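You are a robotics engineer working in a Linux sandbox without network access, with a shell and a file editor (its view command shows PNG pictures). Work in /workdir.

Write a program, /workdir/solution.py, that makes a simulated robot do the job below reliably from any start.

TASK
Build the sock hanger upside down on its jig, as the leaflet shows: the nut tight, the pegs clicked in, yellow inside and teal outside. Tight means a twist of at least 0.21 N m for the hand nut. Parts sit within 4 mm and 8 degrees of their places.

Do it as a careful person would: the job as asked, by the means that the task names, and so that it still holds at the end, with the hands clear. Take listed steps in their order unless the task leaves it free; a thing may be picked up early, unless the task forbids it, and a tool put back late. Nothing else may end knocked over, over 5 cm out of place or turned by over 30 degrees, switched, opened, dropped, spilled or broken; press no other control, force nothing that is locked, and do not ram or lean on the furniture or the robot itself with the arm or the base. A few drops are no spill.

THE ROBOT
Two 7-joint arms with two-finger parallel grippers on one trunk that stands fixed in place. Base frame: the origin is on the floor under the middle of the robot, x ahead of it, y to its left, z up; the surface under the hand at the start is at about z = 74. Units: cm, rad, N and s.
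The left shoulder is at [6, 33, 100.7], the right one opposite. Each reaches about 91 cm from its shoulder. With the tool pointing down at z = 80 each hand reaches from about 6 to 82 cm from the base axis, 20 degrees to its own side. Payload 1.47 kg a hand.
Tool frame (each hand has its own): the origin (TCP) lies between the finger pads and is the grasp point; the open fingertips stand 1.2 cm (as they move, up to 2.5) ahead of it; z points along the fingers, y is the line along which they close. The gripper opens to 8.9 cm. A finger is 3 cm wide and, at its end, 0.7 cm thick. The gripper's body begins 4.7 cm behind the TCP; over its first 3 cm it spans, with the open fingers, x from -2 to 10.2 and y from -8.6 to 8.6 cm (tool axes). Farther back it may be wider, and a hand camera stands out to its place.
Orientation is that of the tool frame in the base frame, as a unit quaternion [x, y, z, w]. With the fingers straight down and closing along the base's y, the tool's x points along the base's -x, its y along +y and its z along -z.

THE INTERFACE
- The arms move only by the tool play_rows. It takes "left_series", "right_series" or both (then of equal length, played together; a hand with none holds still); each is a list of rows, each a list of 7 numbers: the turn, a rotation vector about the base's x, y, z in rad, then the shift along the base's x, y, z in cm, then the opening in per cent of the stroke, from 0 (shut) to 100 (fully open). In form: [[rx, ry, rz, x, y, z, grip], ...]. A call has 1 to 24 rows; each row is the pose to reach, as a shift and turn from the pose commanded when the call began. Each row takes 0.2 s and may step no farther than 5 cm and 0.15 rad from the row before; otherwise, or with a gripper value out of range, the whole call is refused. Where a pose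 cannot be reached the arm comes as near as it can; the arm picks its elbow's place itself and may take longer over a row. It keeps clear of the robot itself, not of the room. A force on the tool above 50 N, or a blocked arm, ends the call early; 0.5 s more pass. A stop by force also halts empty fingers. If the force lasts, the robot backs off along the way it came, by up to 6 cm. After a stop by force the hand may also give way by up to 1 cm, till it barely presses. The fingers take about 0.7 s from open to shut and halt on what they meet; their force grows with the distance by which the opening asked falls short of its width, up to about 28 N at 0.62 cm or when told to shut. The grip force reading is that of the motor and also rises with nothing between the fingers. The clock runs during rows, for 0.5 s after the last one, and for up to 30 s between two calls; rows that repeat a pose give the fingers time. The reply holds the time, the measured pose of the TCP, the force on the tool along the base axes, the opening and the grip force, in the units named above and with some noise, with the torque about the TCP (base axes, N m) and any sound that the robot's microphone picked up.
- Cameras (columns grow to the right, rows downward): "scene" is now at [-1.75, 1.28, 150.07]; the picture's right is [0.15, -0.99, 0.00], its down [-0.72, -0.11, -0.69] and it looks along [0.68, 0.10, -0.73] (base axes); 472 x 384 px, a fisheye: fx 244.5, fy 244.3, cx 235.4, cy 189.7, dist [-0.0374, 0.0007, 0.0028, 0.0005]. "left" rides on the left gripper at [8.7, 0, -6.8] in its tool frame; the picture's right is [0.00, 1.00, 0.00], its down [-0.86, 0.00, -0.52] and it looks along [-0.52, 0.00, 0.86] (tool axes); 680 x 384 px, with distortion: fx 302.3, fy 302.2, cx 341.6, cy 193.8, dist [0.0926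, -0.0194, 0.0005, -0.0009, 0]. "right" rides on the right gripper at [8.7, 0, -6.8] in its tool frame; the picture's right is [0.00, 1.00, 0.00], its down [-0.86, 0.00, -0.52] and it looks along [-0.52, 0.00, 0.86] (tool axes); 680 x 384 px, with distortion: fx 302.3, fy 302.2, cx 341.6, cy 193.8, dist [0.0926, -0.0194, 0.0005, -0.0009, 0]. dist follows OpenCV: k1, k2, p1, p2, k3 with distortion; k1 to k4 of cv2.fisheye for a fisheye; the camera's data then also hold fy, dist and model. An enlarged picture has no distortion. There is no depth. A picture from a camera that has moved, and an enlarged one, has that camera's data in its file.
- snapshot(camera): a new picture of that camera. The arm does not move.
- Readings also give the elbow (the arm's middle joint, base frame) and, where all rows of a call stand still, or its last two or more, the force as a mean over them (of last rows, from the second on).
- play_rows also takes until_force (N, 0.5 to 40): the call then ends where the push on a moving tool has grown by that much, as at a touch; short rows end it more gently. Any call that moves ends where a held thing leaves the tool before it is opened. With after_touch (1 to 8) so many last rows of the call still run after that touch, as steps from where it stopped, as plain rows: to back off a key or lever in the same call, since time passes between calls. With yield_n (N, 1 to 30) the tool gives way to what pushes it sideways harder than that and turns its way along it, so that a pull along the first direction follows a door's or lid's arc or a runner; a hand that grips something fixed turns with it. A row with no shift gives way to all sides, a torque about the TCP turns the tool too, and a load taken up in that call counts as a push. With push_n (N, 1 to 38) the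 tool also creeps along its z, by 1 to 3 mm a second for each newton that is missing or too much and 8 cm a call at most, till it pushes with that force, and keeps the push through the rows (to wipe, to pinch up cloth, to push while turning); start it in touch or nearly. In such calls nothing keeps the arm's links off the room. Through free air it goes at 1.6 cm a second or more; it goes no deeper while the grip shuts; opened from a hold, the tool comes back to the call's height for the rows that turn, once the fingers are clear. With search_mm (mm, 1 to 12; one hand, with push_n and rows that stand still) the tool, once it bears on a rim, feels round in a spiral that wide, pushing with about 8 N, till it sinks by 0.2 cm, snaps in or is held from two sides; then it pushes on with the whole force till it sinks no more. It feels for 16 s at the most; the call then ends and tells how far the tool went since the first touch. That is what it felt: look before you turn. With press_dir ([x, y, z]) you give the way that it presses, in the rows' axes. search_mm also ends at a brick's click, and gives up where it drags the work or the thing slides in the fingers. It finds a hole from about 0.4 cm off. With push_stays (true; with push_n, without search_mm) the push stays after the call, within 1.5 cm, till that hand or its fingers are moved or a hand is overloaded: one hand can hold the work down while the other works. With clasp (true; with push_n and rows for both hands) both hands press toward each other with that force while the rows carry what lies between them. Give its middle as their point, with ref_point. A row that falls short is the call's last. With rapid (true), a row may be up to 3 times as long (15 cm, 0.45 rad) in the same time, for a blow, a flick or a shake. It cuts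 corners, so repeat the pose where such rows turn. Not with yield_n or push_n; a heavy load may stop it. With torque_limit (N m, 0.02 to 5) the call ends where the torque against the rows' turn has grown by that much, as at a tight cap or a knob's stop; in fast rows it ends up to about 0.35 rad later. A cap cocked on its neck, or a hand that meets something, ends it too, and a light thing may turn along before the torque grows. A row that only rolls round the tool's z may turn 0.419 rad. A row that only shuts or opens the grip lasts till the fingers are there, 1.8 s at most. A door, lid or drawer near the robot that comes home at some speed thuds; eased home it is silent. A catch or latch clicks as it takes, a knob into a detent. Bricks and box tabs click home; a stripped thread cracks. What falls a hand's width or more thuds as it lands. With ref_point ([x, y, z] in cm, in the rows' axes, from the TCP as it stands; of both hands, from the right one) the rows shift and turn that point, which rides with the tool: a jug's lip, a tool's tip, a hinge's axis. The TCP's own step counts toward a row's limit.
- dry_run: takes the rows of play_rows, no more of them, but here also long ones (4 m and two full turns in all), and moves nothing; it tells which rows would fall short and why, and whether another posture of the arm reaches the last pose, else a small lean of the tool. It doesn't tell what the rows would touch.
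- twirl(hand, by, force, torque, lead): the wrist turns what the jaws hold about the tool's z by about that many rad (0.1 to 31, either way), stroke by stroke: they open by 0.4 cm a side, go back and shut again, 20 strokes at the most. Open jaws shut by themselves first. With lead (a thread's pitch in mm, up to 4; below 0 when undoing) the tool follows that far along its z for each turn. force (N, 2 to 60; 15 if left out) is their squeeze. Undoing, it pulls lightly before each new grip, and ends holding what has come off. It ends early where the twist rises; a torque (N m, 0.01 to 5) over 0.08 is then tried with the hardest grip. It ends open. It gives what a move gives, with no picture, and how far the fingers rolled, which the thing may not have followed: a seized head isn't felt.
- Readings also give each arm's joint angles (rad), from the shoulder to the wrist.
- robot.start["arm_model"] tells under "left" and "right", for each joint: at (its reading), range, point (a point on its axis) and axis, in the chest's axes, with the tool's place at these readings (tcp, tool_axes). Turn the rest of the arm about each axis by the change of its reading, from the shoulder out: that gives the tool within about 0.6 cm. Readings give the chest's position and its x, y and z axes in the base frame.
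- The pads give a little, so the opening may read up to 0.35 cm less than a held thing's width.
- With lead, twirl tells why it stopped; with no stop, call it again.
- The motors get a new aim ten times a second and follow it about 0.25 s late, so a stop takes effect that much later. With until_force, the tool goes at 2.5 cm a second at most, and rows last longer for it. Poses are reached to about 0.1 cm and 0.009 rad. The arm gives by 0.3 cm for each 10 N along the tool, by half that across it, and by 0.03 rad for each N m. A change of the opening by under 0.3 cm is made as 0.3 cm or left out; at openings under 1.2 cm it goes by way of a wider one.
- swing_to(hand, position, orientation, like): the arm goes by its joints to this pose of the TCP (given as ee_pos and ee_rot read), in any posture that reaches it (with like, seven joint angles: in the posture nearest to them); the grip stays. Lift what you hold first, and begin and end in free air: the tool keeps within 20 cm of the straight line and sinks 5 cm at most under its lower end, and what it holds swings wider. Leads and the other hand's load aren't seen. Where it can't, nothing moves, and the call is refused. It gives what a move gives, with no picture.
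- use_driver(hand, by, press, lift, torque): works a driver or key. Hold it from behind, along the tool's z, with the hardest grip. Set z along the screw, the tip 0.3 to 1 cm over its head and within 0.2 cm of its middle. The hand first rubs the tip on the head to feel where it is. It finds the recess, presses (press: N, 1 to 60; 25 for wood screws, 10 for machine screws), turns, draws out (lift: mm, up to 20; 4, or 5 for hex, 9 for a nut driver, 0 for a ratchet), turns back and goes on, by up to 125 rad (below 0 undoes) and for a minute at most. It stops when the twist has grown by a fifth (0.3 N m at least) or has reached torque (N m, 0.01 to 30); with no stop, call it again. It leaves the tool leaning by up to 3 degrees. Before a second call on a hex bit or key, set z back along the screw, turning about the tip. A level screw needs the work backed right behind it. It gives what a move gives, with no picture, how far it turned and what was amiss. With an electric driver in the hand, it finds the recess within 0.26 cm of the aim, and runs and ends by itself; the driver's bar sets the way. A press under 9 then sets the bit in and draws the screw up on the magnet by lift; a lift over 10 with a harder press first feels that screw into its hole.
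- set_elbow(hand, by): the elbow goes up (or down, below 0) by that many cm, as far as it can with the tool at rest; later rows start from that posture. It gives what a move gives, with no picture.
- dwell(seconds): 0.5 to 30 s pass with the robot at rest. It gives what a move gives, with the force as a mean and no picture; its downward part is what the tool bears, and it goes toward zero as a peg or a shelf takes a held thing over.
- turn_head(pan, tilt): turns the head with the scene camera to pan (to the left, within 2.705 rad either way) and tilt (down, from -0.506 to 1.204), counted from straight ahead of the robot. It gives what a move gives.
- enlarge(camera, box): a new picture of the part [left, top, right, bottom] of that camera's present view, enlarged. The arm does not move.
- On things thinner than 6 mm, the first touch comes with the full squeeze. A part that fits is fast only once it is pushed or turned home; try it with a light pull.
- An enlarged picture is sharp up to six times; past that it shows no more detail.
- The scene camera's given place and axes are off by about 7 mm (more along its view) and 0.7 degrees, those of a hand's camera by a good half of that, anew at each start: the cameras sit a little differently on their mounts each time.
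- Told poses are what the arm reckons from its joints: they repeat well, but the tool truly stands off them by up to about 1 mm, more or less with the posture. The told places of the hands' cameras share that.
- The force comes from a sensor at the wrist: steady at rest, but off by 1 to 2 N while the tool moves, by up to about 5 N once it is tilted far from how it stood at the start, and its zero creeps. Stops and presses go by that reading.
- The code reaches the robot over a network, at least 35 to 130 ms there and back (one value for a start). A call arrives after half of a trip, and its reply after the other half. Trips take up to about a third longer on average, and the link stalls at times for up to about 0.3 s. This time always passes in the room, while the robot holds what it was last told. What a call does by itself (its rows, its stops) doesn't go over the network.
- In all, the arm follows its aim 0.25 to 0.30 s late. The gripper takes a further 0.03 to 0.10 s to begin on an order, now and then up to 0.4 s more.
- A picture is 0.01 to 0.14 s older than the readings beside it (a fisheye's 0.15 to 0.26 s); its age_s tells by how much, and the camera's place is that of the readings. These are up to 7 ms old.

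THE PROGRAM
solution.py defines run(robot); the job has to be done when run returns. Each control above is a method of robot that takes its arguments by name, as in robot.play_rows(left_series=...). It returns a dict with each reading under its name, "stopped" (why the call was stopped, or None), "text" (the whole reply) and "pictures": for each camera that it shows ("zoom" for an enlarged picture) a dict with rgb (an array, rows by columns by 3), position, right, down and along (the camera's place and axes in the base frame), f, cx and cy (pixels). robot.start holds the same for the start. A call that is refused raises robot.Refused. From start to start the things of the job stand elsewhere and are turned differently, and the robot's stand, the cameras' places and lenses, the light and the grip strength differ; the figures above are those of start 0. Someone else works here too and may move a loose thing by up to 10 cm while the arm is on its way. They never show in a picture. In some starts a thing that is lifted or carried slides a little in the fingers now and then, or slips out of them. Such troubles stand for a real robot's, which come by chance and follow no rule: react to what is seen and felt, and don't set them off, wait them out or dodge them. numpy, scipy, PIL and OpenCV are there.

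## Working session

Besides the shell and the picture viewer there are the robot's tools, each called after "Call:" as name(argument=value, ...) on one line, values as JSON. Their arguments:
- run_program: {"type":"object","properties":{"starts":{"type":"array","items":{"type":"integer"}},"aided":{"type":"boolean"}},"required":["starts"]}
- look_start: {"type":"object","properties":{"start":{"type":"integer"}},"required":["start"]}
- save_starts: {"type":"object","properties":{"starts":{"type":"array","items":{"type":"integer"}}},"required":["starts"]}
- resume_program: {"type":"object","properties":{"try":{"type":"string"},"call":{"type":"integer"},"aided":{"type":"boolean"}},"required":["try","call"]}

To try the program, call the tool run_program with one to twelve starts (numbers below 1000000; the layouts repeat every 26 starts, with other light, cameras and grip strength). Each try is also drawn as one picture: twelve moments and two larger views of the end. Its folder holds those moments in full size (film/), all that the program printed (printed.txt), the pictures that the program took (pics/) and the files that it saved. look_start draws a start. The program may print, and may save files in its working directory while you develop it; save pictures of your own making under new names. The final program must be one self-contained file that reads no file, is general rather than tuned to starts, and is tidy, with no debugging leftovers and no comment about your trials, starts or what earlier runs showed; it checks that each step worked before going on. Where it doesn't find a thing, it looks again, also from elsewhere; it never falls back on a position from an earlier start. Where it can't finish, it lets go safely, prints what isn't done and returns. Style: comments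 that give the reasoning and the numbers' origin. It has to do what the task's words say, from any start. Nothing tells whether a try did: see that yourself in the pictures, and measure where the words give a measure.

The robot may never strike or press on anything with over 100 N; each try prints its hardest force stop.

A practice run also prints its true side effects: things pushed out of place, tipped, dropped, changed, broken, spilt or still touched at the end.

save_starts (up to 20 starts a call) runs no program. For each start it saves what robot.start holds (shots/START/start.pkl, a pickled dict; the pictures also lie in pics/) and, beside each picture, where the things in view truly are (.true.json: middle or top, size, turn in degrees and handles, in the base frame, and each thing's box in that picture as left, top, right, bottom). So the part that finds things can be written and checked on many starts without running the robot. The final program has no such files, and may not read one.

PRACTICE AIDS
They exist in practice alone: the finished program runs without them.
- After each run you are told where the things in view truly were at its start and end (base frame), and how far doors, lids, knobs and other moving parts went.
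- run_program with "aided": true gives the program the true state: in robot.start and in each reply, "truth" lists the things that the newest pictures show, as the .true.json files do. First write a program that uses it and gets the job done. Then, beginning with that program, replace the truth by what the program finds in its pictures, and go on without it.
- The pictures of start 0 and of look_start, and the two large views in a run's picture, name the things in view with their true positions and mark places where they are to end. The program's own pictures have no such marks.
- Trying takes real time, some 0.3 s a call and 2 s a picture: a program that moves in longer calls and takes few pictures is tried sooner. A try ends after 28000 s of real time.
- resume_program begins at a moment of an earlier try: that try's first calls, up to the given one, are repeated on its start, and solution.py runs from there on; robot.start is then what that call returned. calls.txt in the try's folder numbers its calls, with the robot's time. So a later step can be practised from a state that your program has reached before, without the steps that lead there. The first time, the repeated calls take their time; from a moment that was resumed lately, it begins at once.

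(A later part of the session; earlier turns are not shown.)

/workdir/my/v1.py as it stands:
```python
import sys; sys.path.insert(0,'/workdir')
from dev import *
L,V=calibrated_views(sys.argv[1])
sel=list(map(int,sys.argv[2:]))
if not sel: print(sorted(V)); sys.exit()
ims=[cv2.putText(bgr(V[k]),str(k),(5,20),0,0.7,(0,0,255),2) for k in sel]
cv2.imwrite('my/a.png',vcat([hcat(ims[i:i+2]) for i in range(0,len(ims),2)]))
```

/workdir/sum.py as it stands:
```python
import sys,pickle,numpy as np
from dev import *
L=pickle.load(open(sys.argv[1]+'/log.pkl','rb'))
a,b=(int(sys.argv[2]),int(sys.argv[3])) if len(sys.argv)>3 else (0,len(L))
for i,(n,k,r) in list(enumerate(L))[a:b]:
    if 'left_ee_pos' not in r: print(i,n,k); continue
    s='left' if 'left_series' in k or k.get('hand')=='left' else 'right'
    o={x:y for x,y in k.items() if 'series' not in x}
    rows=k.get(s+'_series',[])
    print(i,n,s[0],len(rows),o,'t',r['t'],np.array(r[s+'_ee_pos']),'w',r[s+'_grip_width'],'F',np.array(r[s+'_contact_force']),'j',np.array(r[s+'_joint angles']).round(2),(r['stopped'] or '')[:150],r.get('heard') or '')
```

View /workdir/my/a.png

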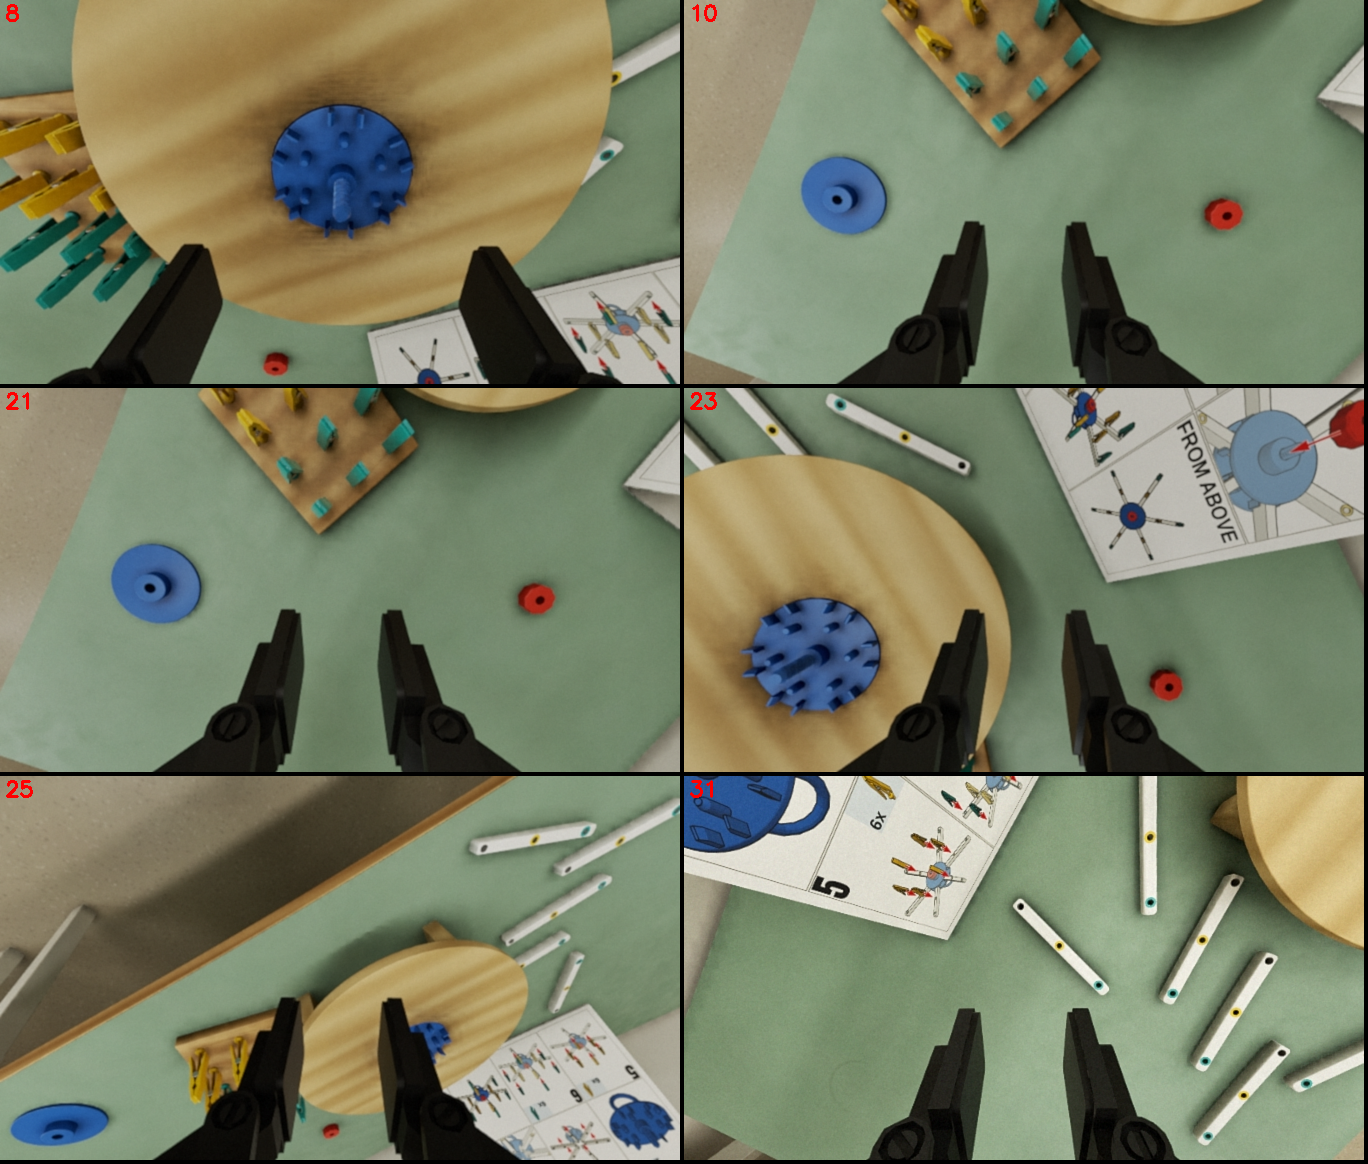

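```bash
cd /workdir && python3 sum.py runs/023_start12 137 160 | cut -c1-200; python3 sum.py runs/023_start23 346 365 | cut -c1-220; python3 sum.py runs/023_start23 130 140 | cut -c1-260
```

```text
137 snapshot {'camera': 'right'}
138 play_rows r 10 {} t 244.3 [ 59.89 -30.33  81.27] w 5.0 F [ 0.1 -0.1  0.3] j [-0.02  0.43  0.07  1.95 -0.04  0.77 -0.96]  
139 snapshot {'camera': 'right'}
140 play_rows r 6 {} t 246.4 [ 58.55 -33.14  99.17] w 2.99 F [ 0.5 -0.4  0.8] j [-0.21  0.08  0.11  1.92  0.29  1.04 -1.29]  
141 snapshot {'camera': 'right'}
142 play_rows r 6 {} t 248.8 [ 59.85 -30.22  81.2 ] w 5.0 F [-0.3  0.1  0.7] j [-0.03  0.43  0.09  1.95 -0.04  0.77 -0.97]  
143 snapshot {'camera': 'right'}
144 play_rows r 6 {} t 250.9 [ 58.51 -33.15  99.2 ] w 2.99 F [ 0.1 -0.4  0.6] j [-0.23  0.08  0.12  1.92  0.3   1.04 -1.29]  
145 snapshot {'camera': 'right'}
146 play_rows r 6 {} t 253.4 [ 59.95 -30.27  81.2 ] w 5.0 F [ 0.4 -0.4  0.3] j [-0.04  0.44  0.1   1.94 -0.06  0.78 -0.96]  
147 snapshot {'camera': 'right'}
148 play_rows r 6 {} t 255.5 [ 57.29 -32.81  99.12] w 2.99 F [-0.5 -0.7  0.2] j [-0.22  0.01  0.13  2.02  0.31  0.96 -1.32]  
149 snapshot {'camera': 'right'}
150 play_rows r 6 {} t 257.7 [ 59.84 -30.31  81.21] w 5.0 F [ 0.  -0.1  0.1] j [-0.06  0.43  0.11  1.95 -0.06  0.77 -0.95]  
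151 snapshot {'camera': 'right'}
152 play_rows r 6 {} t 259.8 [ 58.49 -33.17  99.19] w 2.99 F [-0.3 -0.3  0.5] j [-0.25  0.08  0.16  1.92  0.29  1.04 -1.29]  
153 snapshot {'camera': 'right'}
154 play_rows r 6 {} t 262.5 [ 59.98 -30.28  81.17] w 5.0 F [ 0.  -0.4  0.4] j [-0.06  0.44  0.12  1.94 -0.08  0.77 -0.95]  
155 snapshot {'camera': 'right'}
156 play_rows r 6 {} t 264.6 [ 58.51 -33.1   99.23] w 2.99 F [-0.1 -0.5  0.3] j [-0.27  0.08  0.17  1.92  0.3   1.04 -1.29]  
157 snapshot {'camera': 'right'}
158 play_rows r 6 {} t 267.0 [ 59.95 -30.32  81.18] w 5.0 F [-0.1 -0.1  0.1] j [-0.08  0.44  0.13  1.94 -0.08  0.77 -0.94]  
159 snapshot {'camera': 'right'}
346 snapshot {'camera': 'right'}
347 play_rows r 20 {} t 573.9 [ 43.48 -48.35 101.87] w 2.41 F [-1.2 -0.6 -0.3] j [-0.4  -0.24  0.01  2.15  0.    1.24  0.42]  
348 play_rows r 10 {} t 576.5 [ 23.87 -60.73 104.98] w 2.41 F [-1.  -0.7 -0.9] j [-0.74 -0.52 -0.2   2.28 -0.1   1.38  0.53]  
349 play_rows l 20 {} t 581.3 [ 47.15  35.02 100.11] w 2.18 F [-0.5 -0.4  0.4] j [-0.12 -0.21  0.07  2.17  0.01  1.19 -0.06]  
350 play_rows l 20 {} t 585.8 [42.21  1.78 86.32] w 2.18 F [-0.5 -0.7  0.5] j [ 0.33  0.18  0.39  2.16 -0.09  0.83 -1.21]  
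351 snapshot {'camera': 'left'}
352 play_rows l 3 {} t 592.4 [42.72  2.64 86.52] w 3.23 F [-0.4 -0.7  0.5] j [ 0.26  0.14  0.39  2.22  0.13  0.75 -1.29]  
353 snapshot {'camera': 'left'}
354 play_rows l 10 {'until_force': 6} t 600.6 [42.55  1.92 82.05] w 3.23 F [-0.4 -0.5  0.4] j [ 0.28  0.24  0.39  2.24  0.08  0.62 -1.26]  
355 play_rows l 2 {} t 602.0 [42.53  2.   82.  ] w 1.19 F [-0.2 -0.6  0.4] j [ 0.27  0.24  0.39  2.25  0.09  0.61 -1.27]  
356 play_rows l 2 {'until_force': 8} t 603.0 [42.5   1.91 83.09] w 1.19 F [-0.3 -0.6  0.3] j [ 0.28  0.22  0.39  2.24  0.08  0.65 -1.26]  
357 play_rows l 4 {'until_force': 8} t 604.4 [41.05  1.99 84.58] w 1.19 F [-0.4 -0.6 -0.2] j [ 0.27  0.15  0.41  2.27  0.12  0.68 -1.27]  
358 play_rows l 6 {'until_force': 5} t 606.6 [41.09  2.   87.61] w 1.19 F [-0.3 -0.8  0.2] j [ 0.26  0.08  0.41  2.25  0.16  0.76 -1.28]  
359 play_rows l 3 {} t 607.8 [42.35  2.03 88.15] w 1.19 F [-0.3 -0.7  0.2] j [ 0.25  0.12  0.41  2.18  0.13  0.83 -1.43]  
360 play_rows l 3 {} t 609.0 [42.46  1.5  86.86] w 1.22 F [-9.2 -2.6 28.8] j [ 0.26  0.16  0.41  2.18  0.11  0.78 -1.41]  
361 snapshot {'camera': 'left'}
362 play_rows l 3 {} t 610.2 [42.23  2.44 83.53] w 1.19 F [-0.7 -3.7  0.7] j [ 0.2   0.2   0.43  2.25  0.26  0.68 -1.59]  
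363 snapshot {'camera': 'left'}
364 play_rows l 6 {'until_force': 5} t 615.6 [42.07  2.29 84.41] w 1.19 F [ 0.  -0.9  0.6] j [ 0.19  0.18  0.44  2.25  0.27  0.7  -1.59] stopped in row 4 (left hand): the force on the tool changed by as much as was asked
130 snapshot {'camera': 'right'}
131 play_rows r 20 {} t 222.4 [31.19  7.36 85.33] w 4.96 F [-1.   0.1 -0.2] j [ 0.57  0.13  0.46  2.3  -0.2   0.62  0.42]  
132 play_rows r 4 {} t 223.7 [31.05  8.35 81.46] w 4.96 F [-0.7 -0.4 -0.3] j [ 0.63  0.24  0.4   2.3  -0.33  0.52  0.77]  
133 snapshot {'camera': 'right'}
134 play_rows r 10 {'until_force': 6} t 227.2 [31.6   8.56 78.08] w 4.96 F [-0.7 -0.6  0.7] j [ 0.67  0.33  0.35  2.28 -0.42  0.44  0.84] stopped in row 10 (right hand): the force on the tool changed by as much as was asked; the commanded pose now lies on the 
135 play_rows r 2 {} t 228.2 [31.59  8.57 78.09] w 4.96 F [-0.6 -0.4  0.7] j [ 0.67  0.33  0.35  2.28 -0.42  0.44  0.84]  
136 play_rows r 3 {} t 229.4 [30.97  8.23 81.39] w 4.96 F [-0.7 -0.4 -0.5] j [ 0.64  0.23  0.4   2.3  -0.33  0.52  0.78]  
137 snapshot {'camera': 'right'}
138 play_rows r 20 {} t 235.1 [28.06  3.94 81.43] w 4.96 F [-1.1 -0.3 -0.4] j [ 0.51  0.08  0.55  2.52 -0.55  0.43 -1.15]  
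139 play_rows r 9 {} t 237.4 [30.38  8.31 81.4 ] w 4.96 F [-1.5 -0.2 -0.2] j [ 0.51  0.23  0.56  2.34 -0.74  0.5  -1.72]  
```

```bash
cd /workdir && python3 my/v1.py runs/023_start12 139 141 && cp my/a.png my/b.png && python3 my/v1.py runs/023_start23 133 137 353 361 363 && python3 -c "
import cv2,numpy as np
a=cv2.imread('my/b.png');b=cv2.imread('my/a.png');cv2.imwrite('my/a.png',np.vstack([a,b]))"
```

```text
(no output)
```

View /workdir/my/a.png

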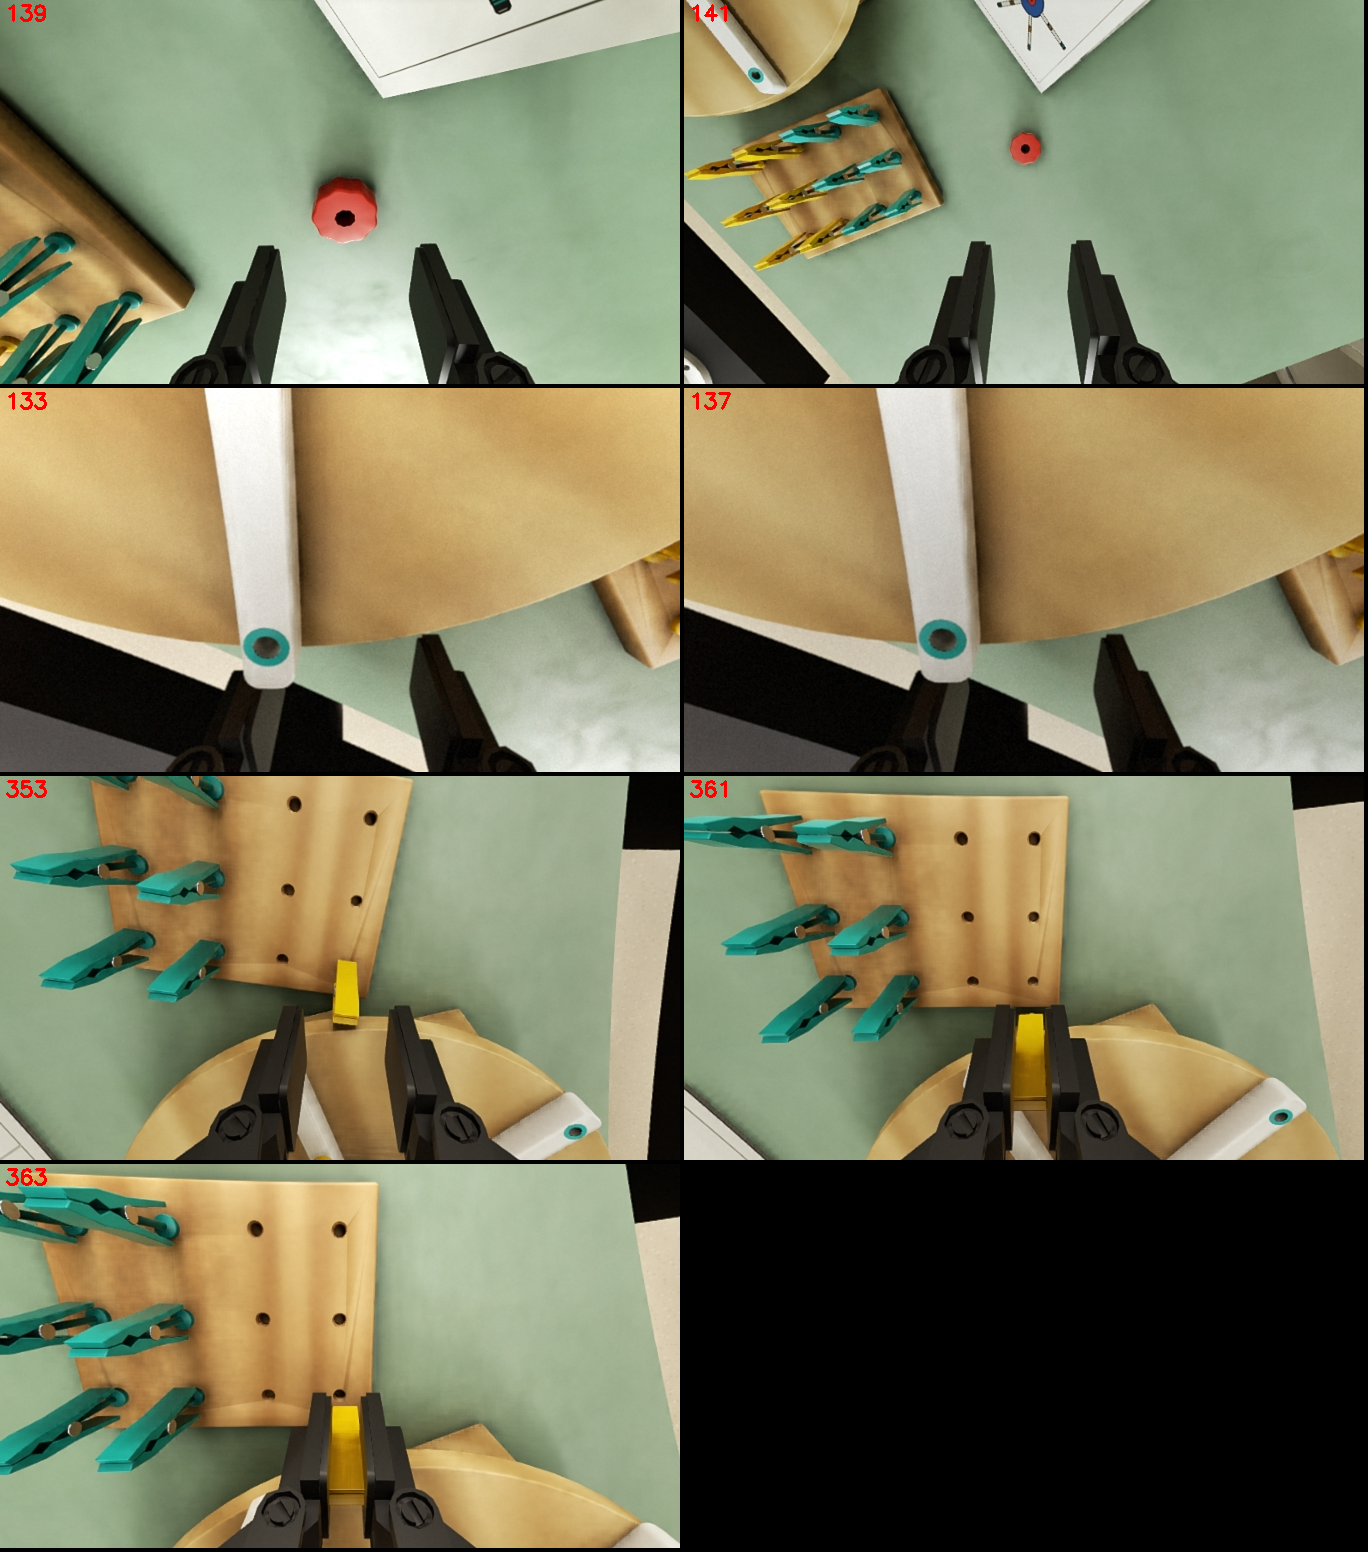

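```bash
cd /workdir; ls; wc -l src/*.py; cat build.sh res.sh p.sh ed.py
```

```text
__pycache__
base.py
build.sh
c2.py
c3.py
c4.py
c5.py
cal1.py
dev.py
ed.py
evb.py
ex1.py
ex2.py
ex3.py
ex4.py
ex5.py
ex6.py
ex7.py
exlib.py
feas.py
fg.py
geo.py
lay.py
lay2.py
lib.py
mock.py
mont.py
my
p.sh
pics
rec.py
res.sh
runs
shots
solution.py
src
start0
sum.py
sw.py
t.py
t2.py
t3.py
tools_show.py
top.py
tr.py
why.py
  133 src/a_head.py
  197 src/b_view.py
  280 src/c_hand.py
  113 src/d_parts.py
   71 src/e_jig.py
  156 src/f_spot.py
  162 src/g_bench.py
  202 src/h_plan.py
  480 src/i_job.py
 1794 total
#!/bin/bash
# usage: build.sh [extra dev file ...]
cd /workdir; cat src/[a-m]_*.py "$@" > solution.py; cat src/[a-m]_*.py > lib.py; python3 -m py_compile solution.py
#!/bin/bash
# usage: res.sh RUNDIR CALL  -> dev build that resumes there
cd /workdir; python3 -c "
import pickle,sys
print('\n_STATE='+repr(pickle.load(open('runs/$1/states.pkl','rb'))[$2]))" > my/state.py && shift 2 && ./build.sh my/state.py "$@" rec.py
#!/bin/bash
for r in "$@"; do echo "== $r"; grep -v '^ *\(~\|\^\)' /workdir/runs/$r/printed.txt | cut -c1-190; done
def sub(f,a,b,n=1):
    s=open('src/'+f).read(); assert s.count(a)>=1,(f,a); assert n==0 or s.count(a)==n,(f,a,s.count(a)); open('src/'+f,'w').write(s.replace(a,b))
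def between(f,a,b,new):
    s=open('src/'+f).read(); i=s.index(a); j=s.index(b,i) if b else len(s); open('src/'+f,'w').write(s[:i]+new+s[j:])
```

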